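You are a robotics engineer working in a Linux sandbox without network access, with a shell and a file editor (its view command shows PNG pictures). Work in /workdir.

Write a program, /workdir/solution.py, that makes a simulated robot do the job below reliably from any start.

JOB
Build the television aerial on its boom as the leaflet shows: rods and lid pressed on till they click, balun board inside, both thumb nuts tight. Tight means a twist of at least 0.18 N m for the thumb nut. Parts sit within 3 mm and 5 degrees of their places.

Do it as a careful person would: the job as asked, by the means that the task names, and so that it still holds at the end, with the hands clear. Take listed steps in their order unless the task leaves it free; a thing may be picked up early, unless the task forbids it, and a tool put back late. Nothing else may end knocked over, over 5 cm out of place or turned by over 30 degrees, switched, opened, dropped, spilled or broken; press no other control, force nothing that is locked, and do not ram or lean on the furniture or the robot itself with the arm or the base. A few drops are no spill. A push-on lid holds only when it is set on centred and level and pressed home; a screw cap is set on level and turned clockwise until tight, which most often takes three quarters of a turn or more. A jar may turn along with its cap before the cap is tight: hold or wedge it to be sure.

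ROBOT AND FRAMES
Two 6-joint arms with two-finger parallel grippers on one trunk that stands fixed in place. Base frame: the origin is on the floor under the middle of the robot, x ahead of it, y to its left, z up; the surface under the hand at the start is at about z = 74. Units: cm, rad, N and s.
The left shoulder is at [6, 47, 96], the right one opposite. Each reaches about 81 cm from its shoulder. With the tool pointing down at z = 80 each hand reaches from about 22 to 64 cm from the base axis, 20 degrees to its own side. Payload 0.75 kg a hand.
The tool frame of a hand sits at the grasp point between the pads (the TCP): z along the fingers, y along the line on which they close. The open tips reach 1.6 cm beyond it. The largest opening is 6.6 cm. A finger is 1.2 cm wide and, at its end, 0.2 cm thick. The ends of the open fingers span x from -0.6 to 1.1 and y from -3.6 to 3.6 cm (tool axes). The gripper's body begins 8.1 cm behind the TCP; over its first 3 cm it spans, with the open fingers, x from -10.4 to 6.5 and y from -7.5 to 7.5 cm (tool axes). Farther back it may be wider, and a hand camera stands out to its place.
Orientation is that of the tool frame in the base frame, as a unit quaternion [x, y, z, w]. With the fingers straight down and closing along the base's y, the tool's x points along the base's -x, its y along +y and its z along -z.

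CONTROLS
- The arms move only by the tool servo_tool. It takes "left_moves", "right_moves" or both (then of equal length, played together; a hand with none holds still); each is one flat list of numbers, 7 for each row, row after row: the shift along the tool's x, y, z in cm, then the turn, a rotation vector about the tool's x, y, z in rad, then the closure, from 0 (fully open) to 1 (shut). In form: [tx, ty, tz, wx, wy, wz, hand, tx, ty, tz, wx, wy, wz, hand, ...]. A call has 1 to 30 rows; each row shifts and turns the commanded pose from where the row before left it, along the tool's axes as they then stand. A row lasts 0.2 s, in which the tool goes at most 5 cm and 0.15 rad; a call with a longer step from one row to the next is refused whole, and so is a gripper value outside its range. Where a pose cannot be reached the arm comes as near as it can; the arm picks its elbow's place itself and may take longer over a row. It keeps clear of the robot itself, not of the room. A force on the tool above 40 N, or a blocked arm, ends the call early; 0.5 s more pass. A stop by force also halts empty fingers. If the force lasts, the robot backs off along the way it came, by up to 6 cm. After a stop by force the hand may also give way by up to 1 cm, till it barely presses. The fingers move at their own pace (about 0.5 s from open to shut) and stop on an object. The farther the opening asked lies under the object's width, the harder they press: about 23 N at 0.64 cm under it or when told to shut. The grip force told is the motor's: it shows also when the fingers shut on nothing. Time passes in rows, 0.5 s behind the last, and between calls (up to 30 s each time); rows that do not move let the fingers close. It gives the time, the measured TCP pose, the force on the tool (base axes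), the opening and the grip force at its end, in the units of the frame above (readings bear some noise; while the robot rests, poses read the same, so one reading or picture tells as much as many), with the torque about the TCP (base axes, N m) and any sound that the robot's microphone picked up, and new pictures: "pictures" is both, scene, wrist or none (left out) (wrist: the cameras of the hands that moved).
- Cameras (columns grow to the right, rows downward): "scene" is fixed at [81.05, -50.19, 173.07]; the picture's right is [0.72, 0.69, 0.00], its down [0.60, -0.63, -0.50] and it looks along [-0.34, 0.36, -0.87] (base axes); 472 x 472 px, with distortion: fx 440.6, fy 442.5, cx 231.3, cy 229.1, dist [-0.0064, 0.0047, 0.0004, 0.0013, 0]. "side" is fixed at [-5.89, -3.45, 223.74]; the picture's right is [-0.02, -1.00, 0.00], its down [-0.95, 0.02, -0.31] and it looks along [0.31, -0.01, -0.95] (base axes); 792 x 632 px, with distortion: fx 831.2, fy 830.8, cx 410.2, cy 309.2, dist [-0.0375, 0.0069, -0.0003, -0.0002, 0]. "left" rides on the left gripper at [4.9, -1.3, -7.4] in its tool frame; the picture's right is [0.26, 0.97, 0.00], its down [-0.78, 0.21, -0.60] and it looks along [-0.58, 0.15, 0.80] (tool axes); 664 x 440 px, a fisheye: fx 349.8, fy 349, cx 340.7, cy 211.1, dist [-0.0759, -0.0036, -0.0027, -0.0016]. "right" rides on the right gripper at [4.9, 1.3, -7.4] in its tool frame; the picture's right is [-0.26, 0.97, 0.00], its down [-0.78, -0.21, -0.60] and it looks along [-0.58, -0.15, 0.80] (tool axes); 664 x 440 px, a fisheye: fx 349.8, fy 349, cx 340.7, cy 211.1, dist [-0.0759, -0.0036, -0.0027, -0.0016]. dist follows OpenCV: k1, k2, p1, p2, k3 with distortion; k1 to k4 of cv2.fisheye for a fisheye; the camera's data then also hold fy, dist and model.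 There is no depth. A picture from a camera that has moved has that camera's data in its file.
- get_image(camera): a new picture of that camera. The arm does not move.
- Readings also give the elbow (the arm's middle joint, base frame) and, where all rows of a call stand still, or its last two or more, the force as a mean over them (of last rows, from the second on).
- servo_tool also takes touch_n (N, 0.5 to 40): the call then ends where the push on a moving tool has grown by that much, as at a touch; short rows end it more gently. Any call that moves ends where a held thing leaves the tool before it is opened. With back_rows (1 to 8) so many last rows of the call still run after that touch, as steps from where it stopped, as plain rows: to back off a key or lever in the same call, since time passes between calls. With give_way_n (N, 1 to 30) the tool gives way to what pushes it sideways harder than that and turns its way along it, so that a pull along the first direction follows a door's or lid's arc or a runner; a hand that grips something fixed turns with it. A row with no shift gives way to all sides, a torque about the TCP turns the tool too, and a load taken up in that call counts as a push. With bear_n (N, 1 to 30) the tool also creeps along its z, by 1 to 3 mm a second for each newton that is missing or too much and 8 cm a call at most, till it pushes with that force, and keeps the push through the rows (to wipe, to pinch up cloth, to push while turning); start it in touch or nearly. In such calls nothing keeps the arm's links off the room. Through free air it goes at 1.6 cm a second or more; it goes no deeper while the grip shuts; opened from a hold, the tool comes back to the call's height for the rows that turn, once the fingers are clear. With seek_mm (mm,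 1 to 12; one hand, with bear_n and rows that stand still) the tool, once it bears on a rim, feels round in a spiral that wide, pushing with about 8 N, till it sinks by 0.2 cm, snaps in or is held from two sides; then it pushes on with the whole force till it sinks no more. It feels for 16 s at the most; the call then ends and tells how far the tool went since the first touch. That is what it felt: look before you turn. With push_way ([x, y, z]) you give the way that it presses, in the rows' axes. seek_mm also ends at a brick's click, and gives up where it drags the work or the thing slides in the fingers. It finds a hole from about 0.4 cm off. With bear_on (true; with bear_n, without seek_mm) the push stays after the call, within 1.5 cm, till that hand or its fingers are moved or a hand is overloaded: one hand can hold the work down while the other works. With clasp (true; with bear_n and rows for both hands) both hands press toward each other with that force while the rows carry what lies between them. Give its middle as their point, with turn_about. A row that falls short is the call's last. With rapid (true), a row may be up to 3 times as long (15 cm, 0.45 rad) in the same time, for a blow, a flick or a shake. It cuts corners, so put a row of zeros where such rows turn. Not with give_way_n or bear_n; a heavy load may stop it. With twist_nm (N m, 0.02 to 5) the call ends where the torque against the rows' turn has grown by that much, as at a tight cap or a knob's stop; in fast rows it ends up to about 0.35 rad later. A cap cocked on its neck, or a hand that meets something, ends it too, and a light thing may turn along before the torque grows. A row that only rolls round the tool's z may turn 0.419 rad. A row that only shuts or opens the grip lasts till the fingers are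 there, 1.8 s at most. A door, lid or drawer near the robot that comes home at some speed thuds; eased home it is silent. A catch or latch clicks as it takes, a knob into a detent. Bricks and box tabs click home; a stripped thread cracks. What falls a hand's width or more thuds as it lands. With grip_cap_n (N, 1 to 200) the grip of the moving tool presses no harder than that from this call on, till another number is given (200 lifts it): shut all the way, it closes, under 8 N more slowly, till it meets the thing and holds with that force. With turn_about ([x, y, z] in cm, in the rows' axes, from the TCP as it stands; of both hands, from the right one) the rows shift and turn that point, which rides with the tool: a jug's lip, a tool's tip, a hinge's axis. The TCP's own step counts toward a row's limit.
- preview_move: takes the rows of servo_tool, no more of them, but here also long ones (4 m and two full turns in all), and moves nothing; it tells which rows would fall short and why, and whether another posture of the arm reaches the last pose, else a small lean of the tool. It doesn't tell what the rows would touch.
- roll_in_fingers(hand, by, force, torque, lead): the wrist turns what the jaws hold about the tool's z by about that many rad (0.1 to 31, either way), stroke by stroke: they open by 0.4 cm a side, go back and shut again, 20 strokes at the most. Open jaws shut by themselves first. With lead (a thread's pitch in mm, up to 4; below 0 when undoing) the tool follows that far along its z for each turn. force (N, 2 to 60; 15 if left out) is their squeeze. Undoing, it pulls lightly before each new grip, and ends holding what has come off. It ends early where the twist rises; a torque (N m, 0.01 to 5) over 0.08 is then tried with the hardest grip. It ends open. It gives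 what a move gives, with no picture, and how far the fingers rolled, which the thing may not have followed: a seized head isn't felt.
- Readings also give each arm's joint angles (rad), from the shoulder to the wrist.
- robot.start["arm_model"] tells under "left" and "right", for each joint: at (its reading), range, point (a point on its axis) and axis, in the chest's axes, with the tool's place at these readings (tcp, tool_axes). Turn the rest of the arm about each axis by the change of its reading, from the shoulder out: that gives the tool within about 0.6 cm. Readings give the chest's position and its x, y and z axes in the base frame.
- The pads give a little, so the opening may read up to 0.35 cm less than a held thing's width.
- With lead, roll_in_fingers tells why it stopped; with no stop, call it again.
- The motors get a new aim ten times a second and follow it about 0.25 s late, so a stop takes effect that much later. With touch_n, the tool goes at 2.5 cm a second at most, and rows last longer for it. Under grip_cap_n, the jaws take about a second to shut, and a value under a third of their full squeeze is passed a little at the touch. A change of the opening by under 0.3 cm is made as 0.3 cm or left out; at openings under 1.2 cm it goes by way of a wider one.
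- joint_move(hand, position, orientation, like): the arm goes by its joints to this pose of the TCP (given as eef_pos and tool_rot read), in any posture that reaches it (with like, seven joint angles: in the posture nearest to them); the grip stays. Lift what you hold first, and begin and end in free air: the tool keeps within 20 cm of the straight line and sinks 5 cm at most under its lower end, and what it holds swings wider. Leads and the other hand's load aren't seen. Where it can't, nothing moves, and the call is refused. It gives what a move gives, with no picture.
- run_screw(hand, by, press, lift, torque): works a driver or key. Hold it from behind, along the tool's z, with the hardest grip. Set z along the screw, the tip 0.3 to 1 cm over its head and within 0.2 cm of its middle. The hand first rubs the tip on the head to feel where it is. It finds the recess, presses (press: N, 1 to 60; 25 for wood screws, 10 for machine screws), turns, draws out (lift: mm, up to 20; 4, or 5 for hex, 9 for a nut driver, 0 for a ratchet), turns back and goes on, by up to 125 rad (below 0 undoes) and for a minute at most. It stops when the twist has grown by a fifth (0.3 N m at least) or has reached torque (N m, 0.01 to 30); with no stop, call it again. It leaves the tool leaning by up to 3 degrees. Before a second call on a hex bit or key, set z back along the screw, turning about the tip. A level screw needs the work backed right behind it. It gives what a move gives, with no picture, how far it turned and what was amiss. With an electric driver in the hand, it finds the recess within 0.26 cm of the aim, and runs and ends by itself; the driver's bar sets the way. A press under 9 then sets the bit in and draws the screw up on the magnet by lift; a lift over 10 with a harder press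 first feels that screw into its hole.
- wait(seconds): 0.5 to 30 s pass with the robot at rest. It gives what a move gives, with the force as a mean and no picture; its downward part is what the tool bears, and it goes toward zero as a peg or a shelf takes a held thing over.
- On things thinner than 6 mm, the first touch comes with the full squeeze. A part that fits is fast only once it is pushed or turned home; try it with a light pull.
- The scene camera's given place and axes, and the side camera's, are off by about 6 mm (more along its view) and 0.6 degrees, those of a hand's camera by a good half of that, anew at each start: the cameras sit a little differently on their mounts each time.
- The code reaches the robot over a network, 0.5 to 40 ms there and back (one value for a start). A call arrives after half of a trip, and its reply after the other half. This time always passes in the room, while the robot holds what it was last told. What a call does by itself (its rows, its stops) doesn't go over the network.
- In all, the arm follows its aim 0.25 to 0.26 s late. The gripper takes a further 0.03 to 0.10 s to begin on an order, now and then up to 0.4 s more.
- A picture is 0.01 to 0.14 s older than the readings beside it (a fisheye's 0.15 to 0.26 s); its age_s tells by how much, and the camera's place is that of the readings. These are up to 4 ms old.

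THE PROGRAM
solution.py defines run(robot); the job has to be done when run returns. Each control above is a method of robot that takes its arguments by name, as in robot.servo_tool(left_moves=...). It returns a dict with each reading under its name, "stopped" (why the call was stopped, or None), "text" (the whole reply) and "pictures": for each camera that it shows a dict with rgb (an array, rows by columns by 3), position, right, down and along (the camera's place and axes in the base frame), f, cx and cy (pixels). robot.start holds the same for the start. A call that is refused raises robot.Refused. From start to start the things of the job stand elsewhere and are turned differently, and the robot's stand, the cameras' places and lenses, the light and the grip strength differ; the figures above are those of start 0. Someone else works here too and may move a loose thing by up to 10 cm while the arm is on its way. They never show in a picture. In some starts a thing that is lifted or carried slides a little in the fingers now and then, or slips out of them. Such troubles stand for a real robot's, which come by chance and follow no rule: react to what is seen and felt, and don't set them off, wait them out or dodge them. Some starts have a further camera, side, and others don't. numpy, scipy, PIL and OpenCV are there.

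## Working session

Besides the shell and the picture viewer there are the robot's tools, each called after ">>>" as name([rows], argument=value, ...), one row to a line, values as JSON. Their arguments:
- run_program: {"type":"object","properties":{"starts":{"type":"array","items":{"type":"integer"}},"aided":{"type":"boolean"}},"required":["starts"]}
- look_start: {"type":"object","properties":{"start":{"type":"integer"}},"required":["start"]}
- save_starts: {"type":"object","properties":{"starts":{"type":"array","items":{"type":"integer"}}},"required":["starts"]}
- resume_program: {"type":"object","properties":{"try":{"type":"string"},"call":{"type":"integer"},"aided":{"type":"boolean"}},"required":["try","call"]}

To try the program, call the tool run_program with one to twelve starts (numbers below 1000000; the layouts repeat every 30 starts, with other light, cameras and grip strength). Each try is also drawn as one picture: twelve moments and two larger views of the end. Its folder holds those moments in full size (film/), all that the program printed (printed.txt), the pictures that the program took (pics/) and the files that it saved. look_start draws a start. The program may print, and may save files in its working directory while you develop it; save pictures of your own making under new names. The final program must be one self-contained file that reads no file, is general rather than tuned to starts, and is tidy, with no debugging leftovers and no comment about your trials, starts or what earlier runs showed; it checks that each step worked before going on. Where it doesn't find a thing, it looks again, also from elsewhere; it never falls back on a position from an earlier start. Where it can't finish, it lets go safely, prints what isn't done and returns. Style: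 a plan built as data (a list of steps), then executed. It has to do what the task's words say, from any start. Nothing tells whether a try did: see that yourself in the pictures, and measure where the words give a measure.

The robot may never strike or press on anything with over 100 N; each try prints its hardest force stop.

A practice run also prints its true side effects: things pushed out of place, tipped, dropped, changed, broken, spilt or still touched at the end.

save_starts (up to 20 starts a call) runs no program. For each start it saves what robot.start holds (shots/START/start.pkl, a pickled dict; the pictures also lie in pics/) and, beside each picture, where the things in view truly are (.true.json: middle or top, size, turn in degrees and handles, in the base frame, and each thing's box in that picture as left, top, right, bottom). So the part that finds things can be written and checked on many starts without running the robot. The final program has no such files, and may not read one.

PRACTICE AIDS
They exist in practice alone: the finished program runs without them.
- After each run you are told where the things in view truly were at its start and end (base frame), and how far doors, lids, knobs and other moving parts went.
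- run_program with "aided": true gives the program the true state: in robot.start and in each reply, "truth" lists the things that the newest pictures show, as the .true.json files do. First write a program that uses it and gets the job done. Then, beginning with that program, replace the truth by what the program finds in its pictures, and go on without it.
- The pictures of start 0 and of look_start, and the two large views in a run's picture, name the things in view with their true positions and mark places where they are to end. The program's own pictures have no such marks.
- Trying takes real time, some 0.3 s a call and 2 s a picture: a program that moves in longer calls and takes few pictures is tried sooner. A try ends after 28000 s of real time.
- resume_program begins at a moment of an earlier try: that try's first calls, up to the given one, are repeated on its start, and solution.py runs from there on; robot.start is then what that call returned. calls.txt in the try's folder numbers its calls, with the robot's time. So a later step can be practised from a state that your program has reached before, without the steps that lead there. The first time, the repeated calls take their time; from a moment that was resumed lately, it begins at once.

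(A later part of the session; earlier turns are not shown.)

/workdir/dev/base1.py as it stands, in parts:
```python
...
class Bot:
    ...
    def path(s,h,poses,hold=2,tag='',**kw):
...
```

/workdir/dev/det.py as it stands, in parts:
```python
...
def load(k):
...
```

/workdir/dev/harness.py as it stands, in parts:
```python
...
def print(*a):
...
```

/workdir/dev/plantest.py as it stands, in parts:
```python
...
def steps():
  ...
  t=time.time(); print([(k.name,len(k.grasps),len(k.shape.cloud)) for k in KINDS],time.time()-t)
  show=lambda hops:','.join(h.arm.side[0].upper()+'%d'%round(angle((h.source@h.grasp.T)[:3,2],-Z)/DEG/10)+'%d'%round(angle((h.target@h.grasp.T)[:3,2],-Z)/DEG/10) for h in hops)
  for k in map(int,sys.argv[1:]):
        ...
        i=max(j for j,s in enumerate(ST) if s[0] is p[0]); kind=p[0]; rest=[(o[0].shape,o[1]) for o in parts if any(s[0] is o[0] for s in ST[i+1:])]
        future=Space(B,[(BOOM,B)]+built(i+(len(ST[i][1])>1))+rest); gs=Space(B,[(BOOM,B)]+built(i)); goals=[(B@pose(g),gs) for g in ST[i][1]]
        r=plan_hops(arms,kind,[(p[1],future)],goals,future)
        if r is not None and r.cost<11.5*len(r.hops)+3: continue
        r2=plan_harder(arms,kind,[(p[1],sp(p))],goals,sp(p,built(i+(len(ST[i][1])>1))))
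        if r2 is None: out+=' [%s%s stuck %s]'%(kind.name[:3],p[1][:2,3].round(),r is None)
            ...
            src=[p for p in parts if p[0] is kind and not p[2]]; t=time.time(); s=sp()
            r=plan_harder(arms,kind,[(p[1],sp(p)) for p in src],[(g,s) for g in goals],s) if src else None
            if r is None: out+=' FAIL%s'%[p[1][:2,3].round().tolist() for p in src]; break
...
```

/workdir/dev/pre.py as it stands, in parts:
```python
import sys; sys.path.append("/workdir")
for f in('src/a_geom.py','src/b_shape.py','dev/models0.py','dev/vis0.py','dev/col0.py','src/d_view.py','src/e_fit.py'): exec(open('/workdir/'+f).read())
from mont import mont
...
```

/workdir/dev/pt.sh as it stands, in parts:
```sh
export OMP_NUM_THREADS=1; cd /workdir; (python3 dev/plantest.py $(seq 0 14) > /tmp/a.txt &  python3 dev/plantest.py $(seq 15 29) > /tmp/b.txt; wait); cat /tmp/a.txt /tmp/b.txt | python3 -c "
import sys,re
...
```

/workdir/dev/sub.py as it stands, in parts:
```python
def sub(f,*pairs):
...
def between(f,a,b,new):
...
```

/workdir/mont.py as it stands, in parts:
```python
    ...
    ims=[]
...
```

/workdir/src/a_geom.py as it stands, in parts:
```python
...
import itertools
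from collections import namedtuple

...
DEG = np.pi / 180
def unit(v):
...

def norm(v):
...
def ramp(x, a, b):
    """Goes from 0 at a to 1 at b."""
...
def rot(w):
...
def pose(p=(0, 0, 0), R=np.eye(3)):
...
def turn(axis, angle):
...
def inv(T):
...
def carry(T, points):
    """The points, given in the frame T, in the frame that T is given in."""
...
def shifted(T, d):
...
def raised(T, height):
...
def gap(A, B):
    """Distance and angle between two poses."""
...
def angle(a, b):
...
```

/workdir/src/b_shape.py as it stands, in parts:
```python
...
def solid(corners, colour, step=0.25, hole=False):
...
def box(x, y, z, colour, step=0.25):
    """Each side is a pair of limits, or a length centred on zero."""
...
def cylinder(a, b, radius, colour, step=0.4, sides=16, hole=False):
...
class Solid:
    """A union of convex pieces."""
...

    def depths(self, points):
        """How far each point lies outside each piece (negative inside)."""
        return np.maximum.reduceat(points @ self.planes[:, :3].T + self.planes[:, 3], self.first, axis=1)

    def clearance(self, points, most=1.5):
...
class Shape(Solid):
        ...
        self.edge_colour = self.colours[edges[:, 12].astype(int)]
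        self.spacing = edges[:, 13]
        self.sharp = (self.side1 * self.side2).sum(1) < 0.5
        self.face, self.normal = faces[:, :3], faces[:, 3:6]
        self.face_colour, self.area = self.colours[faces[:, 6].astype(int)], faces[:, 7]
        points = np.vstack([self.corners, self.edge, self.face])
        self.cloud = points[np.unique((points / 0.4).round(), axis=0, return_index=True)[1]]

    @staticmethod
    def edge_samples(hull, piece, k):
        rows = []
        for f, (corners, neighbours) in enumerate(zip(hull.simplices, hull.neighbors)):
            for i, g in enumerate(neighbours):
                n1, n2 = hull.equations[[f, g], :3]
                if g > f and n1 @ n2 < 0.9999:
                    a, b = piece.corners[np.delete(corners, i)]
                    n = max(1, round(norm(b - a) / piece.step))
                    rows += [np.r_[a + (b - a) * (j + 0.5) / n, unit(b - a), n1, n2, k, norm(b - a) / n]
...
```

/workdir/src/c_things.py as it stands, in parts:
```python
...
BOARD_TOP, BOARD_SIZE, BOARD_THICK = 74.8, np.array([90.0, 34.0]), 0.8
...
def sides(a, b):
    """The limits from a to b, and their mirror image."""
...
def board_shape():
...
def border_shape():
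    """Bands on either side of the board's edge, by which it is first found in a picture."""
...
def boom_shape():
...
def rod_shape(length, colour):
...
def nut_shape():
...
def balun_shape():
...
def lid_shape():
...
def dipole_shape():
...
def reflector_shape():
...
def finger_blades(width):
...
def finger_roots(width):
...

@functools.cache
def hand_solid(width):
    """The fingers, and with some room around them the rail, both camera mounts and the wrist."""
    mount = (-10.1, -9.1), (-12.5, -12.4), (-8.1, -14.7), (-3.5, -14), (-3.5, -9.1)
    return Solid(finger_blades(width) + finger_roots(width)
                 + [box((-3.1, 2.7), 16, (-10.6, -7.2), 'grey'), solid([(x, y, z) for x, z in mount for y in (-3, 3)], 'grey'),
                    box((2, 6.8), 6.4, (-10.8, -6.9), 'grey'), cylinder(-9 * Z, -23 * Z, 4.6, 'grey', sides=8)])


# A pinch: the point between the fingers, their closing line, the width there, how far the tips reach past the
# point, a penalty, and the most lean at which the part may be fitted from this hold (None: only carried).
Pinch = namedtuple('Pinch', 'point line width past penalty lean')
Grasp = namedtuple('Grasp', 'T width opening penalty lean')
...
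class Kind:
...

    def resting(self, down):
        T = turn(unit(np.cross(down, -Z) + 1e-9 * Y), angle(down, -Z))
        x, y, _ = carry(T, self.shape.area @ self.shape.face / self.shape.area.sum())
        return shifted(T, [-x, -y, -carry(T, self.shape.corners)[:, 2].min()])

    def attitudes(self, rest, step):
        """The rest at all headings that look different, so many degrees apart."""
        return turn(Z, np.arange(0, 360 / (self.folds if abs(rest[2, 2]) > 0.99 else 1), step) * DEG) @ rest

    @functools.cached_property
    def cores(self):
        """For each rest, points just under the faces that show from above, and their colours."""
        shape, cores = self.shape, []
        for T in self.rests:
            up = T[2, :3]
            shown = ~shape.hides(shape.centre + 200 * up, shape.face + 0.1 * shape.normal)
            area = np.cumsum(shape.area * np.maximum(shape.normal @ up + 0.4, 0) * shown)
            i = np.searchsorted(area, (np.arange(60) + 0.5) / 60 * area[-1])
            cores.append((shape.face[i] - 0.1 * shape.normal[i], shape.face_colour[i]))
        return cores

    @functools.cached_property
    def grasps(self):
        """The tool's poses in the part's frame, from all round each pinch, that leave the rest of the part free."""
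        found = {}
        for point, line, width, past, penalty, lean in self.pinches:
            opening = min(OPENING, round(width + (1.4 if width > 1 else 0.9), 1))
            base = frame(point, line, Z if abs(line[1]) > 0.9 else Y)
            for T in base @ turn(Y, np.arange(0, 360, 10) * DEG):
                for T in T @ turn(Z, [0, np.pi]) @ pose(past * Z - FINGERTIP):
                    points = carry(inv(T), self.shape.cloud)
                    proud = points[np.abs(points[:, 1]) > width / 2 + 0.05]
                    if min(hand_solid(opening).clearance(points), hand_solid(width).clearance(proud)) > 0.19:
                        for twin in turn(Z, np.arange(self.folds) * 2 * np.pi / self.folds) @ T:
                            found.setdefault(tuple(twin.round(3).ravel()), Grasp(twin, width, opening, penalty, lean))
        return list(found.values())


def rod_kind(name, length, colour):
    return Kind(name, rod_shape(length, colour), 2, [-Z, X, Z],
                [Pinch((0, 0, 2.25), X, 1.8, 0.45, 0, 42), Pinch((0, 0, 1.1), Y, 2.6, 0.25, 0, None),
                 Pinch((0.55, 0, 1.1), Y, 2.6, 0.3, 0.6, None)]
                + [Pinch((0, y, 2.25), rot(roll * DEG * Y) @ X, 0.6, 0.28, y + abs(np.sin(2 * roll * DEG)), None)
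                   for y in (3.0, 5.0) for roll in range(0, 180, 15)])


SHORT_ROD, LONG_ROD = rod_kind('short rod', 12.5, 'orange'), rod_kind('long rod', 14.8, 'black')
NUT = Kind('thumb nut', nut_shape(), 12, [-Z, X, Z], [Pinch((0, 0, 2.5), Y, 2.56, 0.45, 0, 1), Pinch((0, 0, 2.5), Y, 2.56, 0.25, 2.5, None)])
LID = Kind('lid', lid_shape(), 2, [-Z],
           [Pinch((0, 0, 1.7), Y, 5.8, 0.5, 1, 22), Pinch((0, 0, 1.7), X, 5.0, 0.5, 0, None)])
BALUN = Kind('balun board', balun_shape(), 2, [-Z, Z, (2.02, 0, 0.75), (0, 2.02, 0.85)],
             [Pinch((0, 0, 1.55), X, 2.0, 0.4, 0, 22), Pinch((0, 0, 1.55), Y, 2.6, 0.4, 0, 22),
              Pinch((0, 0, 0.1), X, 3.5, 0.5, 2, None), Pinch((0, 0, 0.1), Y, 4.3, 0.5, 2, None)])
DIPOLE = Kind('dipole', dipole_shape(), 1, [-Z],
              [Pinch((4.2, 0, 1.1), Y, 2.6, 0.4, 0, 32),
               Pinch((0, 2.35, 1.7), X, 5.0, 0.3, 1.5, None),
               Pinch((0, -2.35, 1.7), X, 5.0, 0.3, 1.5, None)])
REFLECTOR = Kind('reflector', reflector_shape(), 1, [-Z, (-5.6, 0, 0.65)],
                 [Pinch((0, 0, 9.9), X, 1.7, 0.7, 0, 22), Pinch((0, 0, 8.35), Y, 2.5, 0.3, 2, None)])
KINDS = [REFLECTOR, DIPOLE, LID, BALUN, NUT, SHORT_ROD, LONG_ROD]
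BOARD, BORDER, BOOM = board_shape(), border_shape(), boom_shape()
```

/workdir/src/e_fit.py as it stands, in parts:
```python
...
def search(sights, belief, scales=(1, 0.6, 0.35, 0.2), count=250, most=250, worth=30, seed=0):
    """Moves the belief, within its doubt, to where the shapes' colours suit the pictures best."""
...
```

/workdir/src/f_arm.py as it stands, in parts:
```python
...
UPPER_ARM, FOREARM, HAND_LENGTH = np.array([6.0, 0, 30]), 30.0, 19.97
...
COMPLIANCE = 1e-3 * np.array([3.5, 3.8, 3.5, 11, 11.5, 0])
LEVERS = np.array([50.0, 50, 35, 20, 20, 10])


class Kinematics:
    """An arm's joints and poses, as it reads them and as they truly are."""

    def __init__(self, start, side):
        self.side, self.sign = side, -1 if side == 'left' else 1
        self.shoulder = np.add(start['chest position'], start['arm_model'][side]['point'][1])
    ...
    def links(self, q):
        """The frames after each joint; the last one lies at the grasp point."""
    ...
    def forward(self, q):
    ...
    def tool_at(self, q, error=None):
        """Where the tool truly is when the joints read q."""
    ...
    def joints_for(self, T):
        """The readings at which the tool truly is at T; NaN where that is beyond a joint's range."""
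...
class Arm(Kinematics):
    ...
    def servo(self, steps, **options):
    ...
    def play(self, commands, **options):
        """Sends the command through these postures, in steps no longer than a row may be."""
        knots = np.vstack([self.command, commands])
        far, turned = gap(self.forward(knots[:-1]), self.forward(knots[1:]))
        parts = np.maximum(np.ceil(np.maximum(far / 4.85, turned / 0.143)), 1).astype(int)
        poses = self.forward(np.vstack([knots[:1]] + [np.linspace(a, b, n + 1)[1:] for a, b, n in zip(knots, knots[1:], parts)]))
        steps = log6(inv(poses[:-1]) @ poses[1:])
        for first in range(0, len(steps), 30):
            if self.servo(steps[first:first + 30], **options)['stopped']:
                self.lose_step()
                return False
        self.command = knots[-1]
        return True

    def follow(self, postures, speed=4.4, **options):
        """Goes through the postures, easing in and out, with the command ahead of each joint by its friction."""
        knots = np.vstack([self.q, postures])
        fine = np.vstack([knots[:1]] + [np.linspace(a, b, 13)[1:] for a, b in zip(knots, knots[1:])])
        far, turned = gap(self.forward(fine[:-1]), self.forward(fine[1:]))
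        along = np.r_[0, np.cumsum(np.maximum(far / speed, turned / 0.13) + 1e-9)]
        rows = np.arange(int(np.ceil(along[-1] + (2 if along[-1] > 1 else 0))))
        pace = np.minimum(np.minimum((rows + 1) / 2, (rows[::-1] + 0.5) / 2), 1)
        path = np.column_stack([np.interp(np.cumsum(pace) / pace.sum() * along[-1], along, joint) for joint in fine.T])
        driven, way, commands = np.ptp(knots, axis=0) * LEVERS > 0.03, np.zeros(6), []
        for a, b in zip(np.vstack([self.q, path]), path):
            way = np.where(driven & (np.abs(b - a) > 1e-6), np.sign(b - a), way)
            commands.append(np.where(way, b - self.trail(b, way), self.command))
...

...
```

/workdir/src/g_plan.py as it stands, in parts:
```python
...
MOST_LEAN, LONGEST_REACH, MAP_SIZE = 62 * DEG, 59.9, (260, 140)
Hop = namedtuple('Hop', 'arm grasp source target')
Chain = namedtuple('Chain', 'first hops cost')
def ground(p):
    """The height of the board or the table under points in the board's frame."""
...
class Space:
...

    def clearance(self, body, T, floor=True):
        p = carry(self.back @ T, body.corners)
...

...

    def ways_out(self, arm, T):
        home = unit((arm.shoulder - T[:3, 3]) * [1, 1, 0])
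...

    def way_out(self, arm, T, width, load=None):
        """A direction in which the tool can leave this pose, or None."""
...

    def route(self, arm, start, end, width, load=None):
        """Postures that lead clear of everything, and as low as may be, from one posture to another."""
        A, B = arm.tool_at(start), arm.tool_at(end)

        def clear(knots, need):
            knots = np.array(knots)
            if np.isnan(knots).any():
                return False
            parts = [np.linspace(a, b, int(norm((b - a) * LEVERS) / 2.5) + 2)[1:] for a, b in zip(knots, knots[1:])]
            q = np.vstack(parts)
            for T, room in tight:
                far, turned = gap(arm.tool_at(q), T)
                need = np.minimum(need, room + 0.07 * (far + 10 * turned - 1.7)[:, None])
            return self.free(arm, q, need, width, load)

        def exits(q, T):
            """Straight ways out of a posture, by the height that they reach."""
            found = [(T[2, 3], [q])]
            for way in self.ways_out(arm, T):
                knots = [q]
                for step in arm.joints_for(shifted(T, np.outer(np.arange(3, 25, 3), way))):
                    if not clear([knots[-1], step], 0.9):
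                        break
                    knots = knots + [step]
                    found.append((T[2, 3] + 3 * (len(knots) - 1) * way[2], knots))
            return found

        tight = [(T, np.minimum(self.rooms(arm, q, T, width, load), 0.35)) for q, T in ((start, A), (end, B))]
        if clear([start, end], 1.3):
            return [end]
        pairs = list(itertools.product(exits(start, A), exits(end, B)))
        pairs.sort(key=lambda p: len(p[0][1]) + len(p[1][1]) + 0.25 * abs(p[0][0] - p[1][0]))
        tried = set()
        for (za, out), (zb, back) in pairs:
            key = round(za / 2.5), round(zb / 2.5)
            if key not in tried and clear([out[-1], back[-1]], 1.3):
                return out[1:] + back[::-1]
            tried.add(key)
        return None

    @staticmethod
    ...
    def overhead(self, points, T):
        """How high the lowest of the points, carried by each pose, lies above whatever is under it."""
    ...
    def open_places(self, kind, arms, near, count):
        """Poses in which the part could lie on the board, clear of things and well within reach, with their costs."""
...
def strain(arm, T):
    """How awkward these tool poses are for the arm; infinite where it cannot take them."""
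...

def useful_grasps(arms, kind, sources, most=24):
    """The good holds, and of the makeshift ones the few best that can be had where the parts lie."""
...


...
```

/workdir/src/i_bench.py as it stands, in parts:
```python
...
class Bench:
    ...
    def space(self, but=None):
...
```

```bash
cd /workdir && export OMP_NUM_THREADS=1 && cat > dev/body.py <<'E'
exec(open('/workdir/dev/lib.py').read())
import re
out=pickle.load(open('runs/015_start0/prev.pkl','rb')); res={}
for P,t,ln,sp in out:
    m=re.search(r"\(row (\d+): (.*?); short by ([\d.]+) cm and ([\d.]+) rad",t)
    if not m or 'body' not in m[2] or int(m[1])<12: continue
    T=raised(P[int(m[1])],float(m[3])); H=hand_solid(2.0); z=[carry(T,p.corners)[:,2].min()-83.3 for p in H.pieces]
    res.setdefault(ln,[]).append('%d:%d/%.1f'%(np.arctan2(-T[2,1],-T[2,0])/DEG,np.argmin(z),min(z)))
for ln in res: print(ln,' '.join(res[ln]))
E
python3 dev/body.py
```

```text
44 0:0/-0.1 14:1/0.3 29:1/0.6 44:1/1.0 59:1/1.1 74:1/1.3 89:1/1.3 104:1/1.3 120:1/1.3 135:1/0.9 150:1/0.7 164:1/0.3 -180:0/-0.1 -165:0/0.3 -150:0/0.8 -135:0/1.1 -120:0/1.3 -45:0/1.0 -30:0/0.5 -14:0/0.2
52 0:0/-0.1 14:1/0.3 29:1/0.7 44:1/1.2 59:1/1.3 74:4/1.4 89:1/1.7 104:4/1.1 120:4/1.0 135:4/1.1 149:5/-0.2 164:5/-0.4 180:5/-0.1 -165:5/-0.4 -150:5/-0.1 -134:4/1.2 -119:4/1.1 -105:4/1.3 -29:0/0.7 -14:0/0.3
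60 0:6/-0.9 14:6/-0.8 29:6/-0.1 44:4/0.2 59:4/0.0 75:4/0.0 89:4/0.4 105:4/-0.2 120:4/-0.4 135:5/-0.7 150:5/-0.8 165:5/-0.6 -180:5/-0.4 -165:5/-0.7 -150:5/-0.8 -135:5/-0.6 -120:4/-0.4 -105:4/-0.2 -90:4/0.4 -30:6/-0.3 -14:6/-0.9
70 0:6/-0.9 14:6/-1.4 29:6/-1.5 44:4/-0.7 59:4/-1.0 75:4/-1.0 89:4/-0.7 105:4/-1.0 120:4/-1.3 135:5/-1.4 150:5/-1.2 165:5/-1.1 -180:5/-0.8 -165:5/-1.1 -150:5/-1.3 -135:5/-1.4 -120:4/-1.2 -105:4/-0.9 -90:4/-0.6 -75:4/-0.9 -60:4/-1.0 -45:4/-0.7 -14:6/-1.9
80 0:6/-0.7 14:6/-1.3 29:6/-1.8 44:4/-1.1 59:4/-1.3 75:4/-1.0 89:4/-0.7 105:4/-1.0 120:4/-1.4 135:5/-1.4 150:5/-1.6 164:5/-1.3 -180:5/-1.1 -165:5/-1.4 -150:5/-1.6 -135:5/-1.5 -120:4/-1.4 -105:4/-0.9 -90:4/-0.5 -75:4/-0.8 -60:4/-1.3 -45:4/-1.1 -30:6/-2.0 -14:6/-1.8
```

```bash
cd /workdir && export OMP_NUM_THREADS=1 && cat dev/sub.py && python3 - <<'E'
import sys; sys.path.append('dev')
from sub import *
between('src/c_things.py','@functools.cache\ndef hand_solid','# A pinch:','''@functools.cache
def hand_solid(width):
    """The fingers, the rail, the bracket on one side of it, the camera on the other, and the wrist."""
    bracket = (-9.8, -9.3), (-12.1, -12.5), (-8.1, -14.7), (-3.5, -14), (-3.5, -9.3)
    camera = (6.5, 1.3, -8.1), (5.6, 2.6, -7.1), (2, 2.6, -7.1), (2, 2.8, -10.8), (6.5, 2.8, -10.8)
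    return Solid(finger_blades(width) + finger_roots(width)
                 + [box((-2.7, 2.4), 15.2, (-10.6, -7.8), 'grey'), cylinder(-9 * Z, -23 * Z, 4.4, 'grey', sides=8),
                    solid([(x, y, z) for x, z in bracket for y in (-2.5, 2.5)], 'grey'),
                    solid([(x, s * y, z) for x, y, z in camera for s in (-1, 1)], 'grey')])


''')
sub('src/c_things.py','BOARD, BORDER, BOOM = board_shape(), border_shape(), boom_shape()','''BOARD, BORDER, BOOM = board_shape(), border_shape(), boom_shape()
ROBOT_BODY = Solid([box((-40, 17.5), 160, (60, 83.3), 'grey')] + [box((-8, 20), y, (83, 89), 'grey') for y in sides(37, 57)])''')
sub('src/b_shape.py','''    def depths(self, points):''','''    @functools.cached_property
    def wires(self):
        """The corners, and points along the edges between them."""
        ends = np.vstack([p.corners[np.roll(h.simplices, k, 1)[:, :2]] for p, h in zip(self.pieces, self.hulls) for k in range(3)])
        points = np.vstack([self.corners, np.linspace(ends[:, 0], ends[:, 1], 9).reshape(-1, 3)])
        return points[np.unique((points / 1.2).round(), axis=0, return_index=True)[1]]

    def depths(self, points):''')
between('src/g_plan.py','    def clearance(self, body, T','    def ways_out','''    def clearance(self, body, T, floor=True, most=1.5):
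        p = carry(self.back @ T, body.corners)
        leaflet = (0.85 * (20 + 0.6 * p[:, 2] - p[:, 1]))[np.abs(p[:, 0]) < 37].min(initial=9)
        above = (p[:, 2] - ground(p)).min() + 0.15 if floor else 9
        return min(leaflet, above, body.clearance((self.cloud - T[:3, 3]) @ T[:3, :3], most))

    def arm_clearance(self, arm, q, T, width, most=1.5):
        hand, wrist = hand_solid(width), T[:3, 3] - HAND_LENGTH * T[:3, 2]
        room = self.clearance(hand, T, most=most)
        if wrist[2] < BOARD_TOP + 24:
            forearm, p = arm.links(q)[2][:3, 3] - wrist, self.cloud - wrist
            room = min(room, norm(p - np.outer(np.clip(p @ forearm / FOREARM ** 2, 0, 1), forearm)).min() - 4.5)
        if min(T[0, 3], wrist[0]) < 36 and T[2, 3] < 95:
            room = min(room, ROBOT_BODY.clearance(np.vstack(carry(np.array([T, arm.forward(q)]), hand.wires)), most + 1) - 0.8)
        return room

    def rooms(self, arm, q, T, width, load, most=1.5):
        """The room around the arm, and around its load (shape, pose in the tool's frame)."""
        return np.array([self.arm_clearance(arm, q, T, width, most),
                         self.clearance(load[0], T @ load[1], most=most) if load else most])

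    def free(self, arm, q, need, width, load=None):
        """Whether the arm and its load have the needed room in all these postures."""
        if np.isnan(q).any():
            return False
        tools, need = arm.tool_at(q), np.broadcast_to(need, (len(q), 2))
        return all((self.rooms(arm, q[i], tools[i], width, load, max(*need[i], 0) + 0.1) > need[i]).all()
                   for i in sorted(range(len(q)), key=lambda i: (i + 2) % 5))

    def speeds(self, arm, width, load, q):
        """How fast (cm a row) these postures may be passed: the less room, the slower."""
        rooms = [self.rooms(arm, joints, T, width, load, 4).min() for joints, T in zip(q, arm.tool_at(q))]
        return np.clip(1.3 * np.array(rooms), 1.4, FULL_SPEED)

''')
between('src/g_plan.py','    def route(self','    @staticmethod\n    def cells','''    def route(self, arm, start, end, width, load=None):
        """Postures that lead from one posture to another, with as wide a margin as can be had, and no higher than needed."""
        ends = [(q, arm.tool_at(q)) for q in (start, end)]
        tight = [(T, self.rooms(arm, q, T, width, load, MARGINS[0])) for q, T in ends]

        def clear(a, b, margin, cap, slope):
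            """Whether the way from a to b keeps the margin, which near the route's ends may be as small as it is there."""
            if np.isnan([a, b]).any():
                return False
            q, need = postures_between(a, b, 2.5), margin * np.array([1, 0.8])
            for T, room in tight:
                far, turned = gap(arm.tool_at(q), T)
                need = np.minimum(need, np.minimum(room, cap) - 0.1 + slope * np.maximum(far + 8 * turned - 1, 0)[:, None])
            return self.free(arm, q, need, width, load)

        def exits(q, T):
            """Straight ways out of a posture, by the height that they reach."""
            found = [(T[2, 3], [q])]
            for way in self.ways_out(arm, T):
                knots = [q]
                for step in arm.joints_for(shifted(T, np.outer(np.arange(3, 28, 3), way))):
                    if not clear(knots[-1], step, 1.1, 0.35, 0.07):
                        break
                    knots = knots + [step]
                    found.append((T[2, 3] + 3 * (len(knots) - 1) * way[2], knots))
            return found

        if clear(start, end, MARGINS[0], MARGINS[0], 0.3):
            return [end]
        pairs = sorted(itertools.product(*(exits(*e) for e in ends)),
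                       key=lambda p: len(p[0][1]) + len(p[1][1]) + 0.25 * abs(p[0][0] - p[1][0]))
        for margin in MARGINS:
            tried = Counter()
            for (za, out), (zb, back) in pairs:
                key = round(za / 3), round(zb / 3)
                tried[key] += 1
                if tried[key] < (2 if margin == MARGINS[0] else 4) and clear(out[-1], back[-1], margin, margin, 0.08 * margin):
                    return out[1:] + back[::-1]
        return None

''')
sub('src/g_plan.py',"Hop = namedtuple","MARGINS = 3.8, 2.4, 1.2\nHop = namedtuple")
sub('src/a_geom.py','import namedtuple','import Counter, namedtuple')
sub('src/f_arm.py','''LEVERS = np.array([50.0, 50, 35, 20, 20, 10])
''','''LEVERS = np.array([50.0, 50, 35, 20, 20, 10])
FULL_SPEED = 4.4


def postures_between(a, b, step):
    """From after a up to b, so that the hand goes about so many cm from one to the next."""
    return np.linspace(a, b, int(norm((b - a) * LEVERS) / step) + 2)[1:]
''')
sub('src/f_arm.py','''            if self.servo(steps[first:first + 30], **options)['stopped']:
''','''            reply = self.servo(steps[first:first + 30], **options)
            if reply['stopped'] or 'out of reach' in reply['text']:
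''')
between('src/f_arm.py','    def follow(self','        rows = np.arange(int','''    def follow(self, postures, speed=FULL_SPEED, **options):
        """Goes through the postures, easing in and out, with the command ahead of each joint by its friction.

        The speed, in cm a row, is a number or a function of the postures."""
        knots = np.vstack([self.q, postures])
        fine = np.vstack([knots[:1]] + [postures_between(a, b, 2.5) for a, b in zip(knots, knots[1:])])
        far, turned = gap(self.forward(fine[:-1]), self.forward(fine[1:]))
        if callable(speed):
            gone = np.cumsum(far + 10 * turned)
            speed = (speed(fine[1:]) + 0.5 * np.abs(gone - gone[:, None])).min(1)
        along = np.r_[0, np.cumsum(np.maximum(far / speed, turned / np.minimum(speed / 15, 0.13)) + 1e-9)]
''')
E
sed -n '/def follow/,/def line/p' src/f_arm.py
```

```text
def sub(f,*pairs):
    f='/workdir/'+(f if '/' in f else 'src/'+f); s=open(f).read()
    for a,b in zip(pairs[::2],pairs[1::2]):
        assert a in s,(f,a); s=s.replace(a,b)
    open(f,'w').write(s)
def between(f,a,b,new):
    f='/workdir/'+(f if '/' in f else 'src/'+f); s=open(f).read(); i=s.index(a); j=s.index(b,i) if b else len(s)
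    open(f,'w').write(s[:i]+new+s[j:])
    def follow(self, postures, speed=FULL_SPEED, **options):
        """Goes through the postures, easing in and out, with the command ahead of each joint by its friction.

        The speed, in cm a row, is a number or a function of the postures."""
        knots = np.vstack([self.q, postures])
        fine = np.vstack([knots[:1]] + [postures_between(a, b, 2.5) for a, b in zip(knots, knots[1:])])
        far, turned = gap(self.forward(fine[:-1]), self.forward(fine[1:]))
        if callable(speed):
            gone = np.cumsum(far + 10 * turned)
            speed = (speed(fine[1:]) + 0.5 * np.abs(gone - gone[:, None])).min(1)
        along = np.r_[0, np.cumsum(np.maximum(far / speed, turned / np.minimum(speed / 15, 0.13)) + 1e-9)]
        rows = np.arange(int(np.ceil(along[-1] + (2 if along[-1] > 1 else 0))))
        pace = np.minimum(np.minimum((rows + 1) / 2, (rows[::-1] + 0.5) / 2), 1)
        path = np.column_stack([np.interp(np.cumsum(pace) / pace.sum() * along[-1], along, joint) for joint in fine.T])
        driven, way, commands = np.ptp(knots, axis=0) * LEVERS > 0.03, np.zeros(6), []
        for a, b in zip(np.vstack([self.q, path]), path):
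            way = np.where(driven & (np.abs(b - a) > 1e-6), np.sign(b - a), way)
            commands.append(np.where(way, b - self.trail(b, way), self.command))
        travel = norm(np.ptp(knots, axis=0) * LEVERS)
        self.forget(travel)
        self.bias, self.way = self.bias * np.exp(-travel / 60), way
        return self.play(commands, **options)

    def line(self, T, speed=1.2, **options):
```

```bash
cd /workdir && export OMP_NUM_THREADS=1 && python3 - <<'E'
import sys; sys.path.append('dev')
from sub import *
between('src/c_things.py','# A pinch:','    def resting','''# A pinch: the point between the fingers, their closing line, the width there, how far the tips reach past the point,
# a penalty, the most lean at which the part may be fitted from this hold (None: only carried), and the tips' middle.
# A grasp: the tool's pose in the part's frame; where the fingers come askew, they turn the part by skew as they shut.
FINGERTIP, MAKESHIFT = np.array([0.36, 0, 1.6]), 3
Pinch = namedtuple('Pinch', 'point line width past penalty lean tip', defaults=[None, FINGERTIP])
Grasp = namedtuple('Grasp', 'T width opening penalty lean skew', defaults=[0])


class Kind:
    """A sort of part: its shape, how often it looks the same in a turn, the heights over its seat at which it may catch
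    on the way down, how it can lie and how it can be held."""

    def __init__(self, name, shape, folds, gates, downs, pinches):
        self.name, self.shape, self.folds, self.gates, self.pinches = name, shape, folds, gates, pinches
        self.rests = [self.resting(unit(down)) for down in downs]

''')
sub('src/c_things.py','for point, line, width, past, penalty, lean in self.pinches','for point, line, width, past, penalty, lean, tip in self.pinches','pose(past * Z - FINGERTIP)','pose(past * Z - tip)')
between('src/c_things.py','def rod_kind','KINDS =','''def rod_kind(name, length, colour):
    return Kind(name, rod_shape(length, colour), 2, [1.4], [-Z, X, Z],
                [Pinch((0, 0, 2.25), X, 1.8, 0.5, 0, 42), Pinch((0, 0, 1.1), Y, 2.6, 0.35, 0),
                 Pinch((0, 0, 1.1), Y, 2.6, 0.15, 1), Pinch((0.55, 0, 1.1), Y, 2.6, 0.3, 1)]
                + [Pinch((0, y, 2.25), rot(roll * DEG * Y) @ X, 0.6, 0.4, y + abs(np.sin(2 * roll * DEG)))
                   for y in (3.0, 5.0) for roll in range(0, 180, 15)])


SHORT_ROD, LONG_ROD = rod_kind('short rod', 12.5, 'orange'), rod_kind('long rod', 14.8, 'black')
NUT = Kind('thumb nut', nut_shape(), 12, [1.34], [-Z, X, Z],
           [Pinch((0, 0, 2.5), Y, 2.56, 0.7, 0, 1, 1.6 * Z), Pinch((0, 0, 2.5), Y, 2.56, 0.45, 0.2),
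            Pinch((0, 0, 2.5), Y, 2.56, 0.25, 2.5)])
LID = Kind('lid', lid_shape(), 2, [0.73], [-Z], [Pinch((0, 0, 1.7), Y, 5.8, 0.6, 1, 22), Pinch((0, 0, 1.7), X, 5.0, 0.6, 0)])
BALUN = Kind('balun board', balun_shape(), 2, [1.1], [-Z, Z, (2.02, 0, 0.75), (0, 2.02, 0.85)],
             [Pinch((0, 0, 1.55), X, 2.0, 0.4, 0, 22), Pinch((0, 0, 1.55), Y, 2.6, 0.4, 0, 22),
              Pinch((0, 0, 0.1), X, 3.5, 0.5, 2), Pinch((0, 0, 0.1), Y, 4.3, 0.5, 2)])
DIPOLE = Kind('dipole', dipole_shape(), 1, [1.8], [-Z],
              [Pinch((4.2, 0, 1.1), Y, 2.6, 0.5, 0, 32), Pinch((0, 2.35, 1.7), X, 5.0, 0.3, 1.5),
               Pinch((0, -2.35, 1.7), X, 5.0, 0.3, 1.5)])
REFLECTOR = Kind('reflector', reflector_shape(), 1, [5.3, 1.8], [-Z, (-5.6, 0, 0.65)],
                 [Pinch((0, 0, 9.9), X, 1.7, 0.7, 0, 22), Pinch((0, 0, 8.35), Y, 2.5, 0.3, 2)])
''')
sub('src/g_plan.py',"Hop = namedtuple('Hop', 'arm grasp source target')","""# Where a carry may begin or end: the part's pose, the space around it, and the (arm, grasp) that holds it already.
End = namedtuple('End', 'T around hand', defaults=[None])
Hop = namedtuple('Hop', 'arm grasp source target')""")
between('src/g_plan.py','def useful_grasps',None,'''def swung(P, grasp, share=1):
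    """The pose of a part that lay at P, once the fingers have turned it by this share of the grasp's skew."""
    pinch = carry(P @ grasp.T, FINGERTIP)
    return shifted(turn(Z, share * grasp.skew) @ shifted(P, -pinch), pinch)


def makeshift_grasps(arms, kind, source, most):
    """The few best holds on a bare rod that can be had where the part lies."""
    P, found = source.T, []
    grasps = [g._replace(skew=skew * DEG, penalty=g.penalty + abs(skew) / 8) for g in kind.grasps
              if g.penalty >= MAKESHIFT and -(P @ g.T)[2, 2] > np.cos(MOST_LEAN)
              for skew in (range(-48, 49, 12) if abs((P @ g.T)[2, 1]) < 0.3 else [0])]
    if not grasps:
        return []
    tools = P @ np.array([g.T for g in grasps])
    pinches = carry(tools, FINGERTIP)
    tools = shifted(turn(Z, np.array([g.skew for g in grasps])) @ shifted(tools, -pinches), pinches)

    def fitting(grasp, T):
        """The grasp with an opening that passes the rod, where there is room for that and for the rod's swing."""
        for opening in (2.2, 3.0, 4.0) if grasp.skew else [grasp.opening]:
            if source.around.clearance(hand_solid(opening), T) < 0.2:
                return None
            if hand_solid(opening).clearance(carry(inv(T) @ P, kind.shape.cloud)) > (0.3 if grasp.skew else 0):
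                swing = [swung(P, grasp, share) for share in (0.5, 1) if grasp.skew]
                if all(source.around.clearance(kind.shape, raised(S, 0.1), floor=False) > 0.2 for S in swing):
                    return grasp._replace(opening=opening)
                return None

    for arm in arms:
        cost = strain(arm, tools) + [g.penalty for g in grasps]
        found += itertools.islice(filter(None, (fitting(grasps[i], tools[i]) for i in cost.argsort()[:np.isfinite(cost).sum()])), most)
    return found


def plan_hops(arms, kind, sources, goals, space, shunned=(), spots=24, budget=400):
    """The cheapest chain of carries that takes a part from one of the sources to one of the goals, or else just aside.

    In between, the part is set down on the board to be taken anew. Places and holds form a graph, whose links are
    checked for room only when a chain uses them."""
    ends, first, fixed = sources + goals, len(sources), len(sources) + len(goals)
    places, toll = space.open_places(kind, arms, np.array([end.T[:3, 3] for end in ends]), spots)
    places, toll = np.concatenate([[end.T for end in ends], places]), np.r_[np.zeros(fixed), toll / 2]
    is_goal = (np.arange(len(places)) >= first) & (np.arange(len(places)) < fixed)
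    grasps = [g for g in kind.grasps if g.penalty < MAKESHIFT]
    owner = [-1] * len(grasps)
    for k, source in enumerate(sources):
        grasps += [source.hand[1]] if source.hand else makeshift_grasps(arms, kind, source, spots // first)
        owner += [k] * (len(grasps) - len(owner))
    held, owner = np.array([g.T for g in grasps]), np.array(owner)
    limit = np.where(is_goal[:, None], [(g.lean or -1) * DEG for g in grasps], MOST_LEAN)
    allowed = -places[:, 2, :3] @ held[:, :3, 2].T > np.where(limit < 0, 2, np.cos(limit))
    for k, source in enumerate(sources):
        allowed[k] = (owner == k) | allowed[k] & (owner < 0) & (source.hand is None)
    at, by = np.nonzero(allowed)
    tools, keep = places[at] @ held[by], at < fixed
    for i in np.flatnonzero(owner[by] == at):
        tools[i] = swung(places[at[i]], grasps[by[i]]) @ held[by[i]]
    for opening in {g.opening for g in grasps}:
        these = np.array([g.opening == opening for g in grasps])[by]
        keep[these] |= space.overhead(hand_solid(opening).corners, tools[these]) > 0.25
    at, by, tools = at[keep], by[keep], tools[keep]
    base = 5 + toll[at] + np.array([g.penalty for g in grasps])[by] / 2
    cost = np.array([base + strain(arm, tools) * np.where(is_goal[at], 2, 1) for arm in arms])
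    if sources[0].hand:
        cost[:, at == 0] = [[5 if arm is sources[0].hand[0] else np.inf] for arm in arms]
    side, link = np.nonzero(np.isfinite(cost))
    size = len(places) + len(arms) * len(grasps)
    graph = csr_matrix((cost[side, link], (at[link], len(places) + side * len(grasps) + by[link])), shape=(size, size))

    def parts(node):
        k, g = divmod(node - len(places), len(grasps))
        return arms[k], grasps[g]

    def extra_cost(place, node):
        """What a link costs on top for want of room."""
        if place < first and sources[place].hand:
            return 0
        arm, grasp = parts(node)
        P = swung(places[place], grasp, place < first)
        T, load = P @ grasp.T, (kind.shape, inv(grasp.T))
        around = ends[place].around if place < fixed else space
        opening = min(grasp.opening, grasp.width + 0.8) if is_goal[place] else grasp.opening
        q = arm.joints_for(np.array([T, T @ pose(-2.5 * Z)]))
        if np.isnan(q).any() or not around.free(arm, q[1:], 0.25, opening):
            return np.inf
        room = around.arm_clearance(arm, q[0], T, opening)
        if room < 0.2 or place >= fixed and around.clearance(kind.shape, raised(P, 0.1), floor=False) < 0.8:
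            return np.inf
        if (around.way_out(arm, T @ pose(-2.5 * Z), opening) is None
                or around.way_out(arm, raised(T, kind.gates[0] + 0.4 if is_goal[place] else 0), grasp.width, load) is None):
            return np.inf
        return 4 * ramp(room, 0.5, 0.2) + 6 * sum(a is arm and max(gap(S, T)) < 0.5 for a, S in shunned)

    checked = set()
    for _ in range(budget):
        far, before, _ = dijkstra(graph, False, range(first), True, min_only=True, limit=200)
        targets = far[first:fixed if goals else len(places)]
        if not np.isfinite(targets).any():
            return None
        chain = [first + targets.argmin()]
        while chain[0] >= first:
            chain.insert(0, before[chain[0]])
        links = [(min(pair), max(pair)) for pair in zip(chain, chain[1:])]
        fresh = [link for link in sorted(links) if link not in checked]
        if not fresh:
            hops = [Hop(*parts(node), places[a], places[b]) for a, node, b in zip(chain[::2], chain[1::2], chain[2::2])]
            return Chain(chain[0], hops, far[chain[-1]])
        for link in fresh:
            checked.add(link)
            graph[link] += extra_cost(*link)
    return None


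def plan_harder(*problem, **options):
    return plan_hops(*problem, **options) or plan_hops(*problem, **options, spots=80, budget=800)
''')
sub('dev/plantest.py','[(p[1],future)]','[End(p[1],future)]','[(B@pose(g),gs) for','[End(B@pose(g),gs) for','[(p[1],sp(p))]','[End(p[1],sp(p))]','[(p[1],sp(p)) for p in src],[(g,s) for g in goals]','[End(p[1],sp(p)) for p in src],[End(g,s) for g in goals]',
 "+'%d'%round(angle((h.target@h.grasp.T)[:3,2],-Z)/DEG/10) for","+'%d'%round(angle((h.target@h.grasp.T)[:3,2],-Z)/DEG/10)+('m' if h.grasp.width<1 else '')+('s%d'%round(h.grasp.skew/DEG) if h.grasp.skew else '') for")
E
cat dev/pt.sh; (python3 dev/plantest.py 0 2 6 7 9 10 15 16 > /tmp/p1.txt 2>&1 &  python3 dev/plantest.py 18 19 20 21 22 23 27 28 > /tmp/p2.txt 2>&1; wait); cat /tmp/p1.txt /tmp/p2.txt
```

```text
export OMP_NUM_THREADS=1; cd /workdir; (python3 dev/plantest.py $(seq 0 14) > /tmp/a.txt &  python3 dev/plantest.py $(seq 15 29) > /tmp/b.txt; wait); cat /tmp/a.txt /tmp/b.txt | python3 -c "
import sys,re
for l in sys.stdin:
    if 'hops' in l: print(l.split('|')[0][:150], re.findall(r'\|(\w+)[^|]*(FAIL[^|]*)',l))"
[('reflector', 44, 1761), ('dipole', 124, 1204), ('lid', 144, 568), ('balun board', 220, 217), ('thumb nut', 1296, 203), ('short rod', 2554, 354), ('long rod', 2554, 378)] 0.9327888488769531
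Traceback (most recent call last):
  File "/workdir/dev/plantest.py", line 42, in <module>
    print(k,'hops',n,'%.0fs'%(time.time()-t0),out,flush=True)
    ~~~~~^^^^^^^^^^^^^^^^^^^^^^^^^^^^^^^^^^^^^^^^^^^^^^^^^^^^
TypeError: print() got an unexpected keyword argument 'flush'
[('reflector', 44, 1761), ('dipole', 124, 1204), ('lid', 144, 568), ('balun board', 220, 217), ('thumb nut', 1296, 203), ('short rod', 2554, 354), ('long rod', 2554, 378)] 0.919809103012085
Traceback (most recent call last):
  File "/workdir/dev/plantest.py", line 42, in <module>
    print(k,'hops',n,'%.0fs'%(time.time()-t0),out,flush=True)
    ~~~~~^^^^^^^^^^^^^^^^^^^^^^^^^^^^^^^^^^^^^^^^^^^^^^^^^^^^
TypeError: print() got an unexpected keyword argument 'flush'
```

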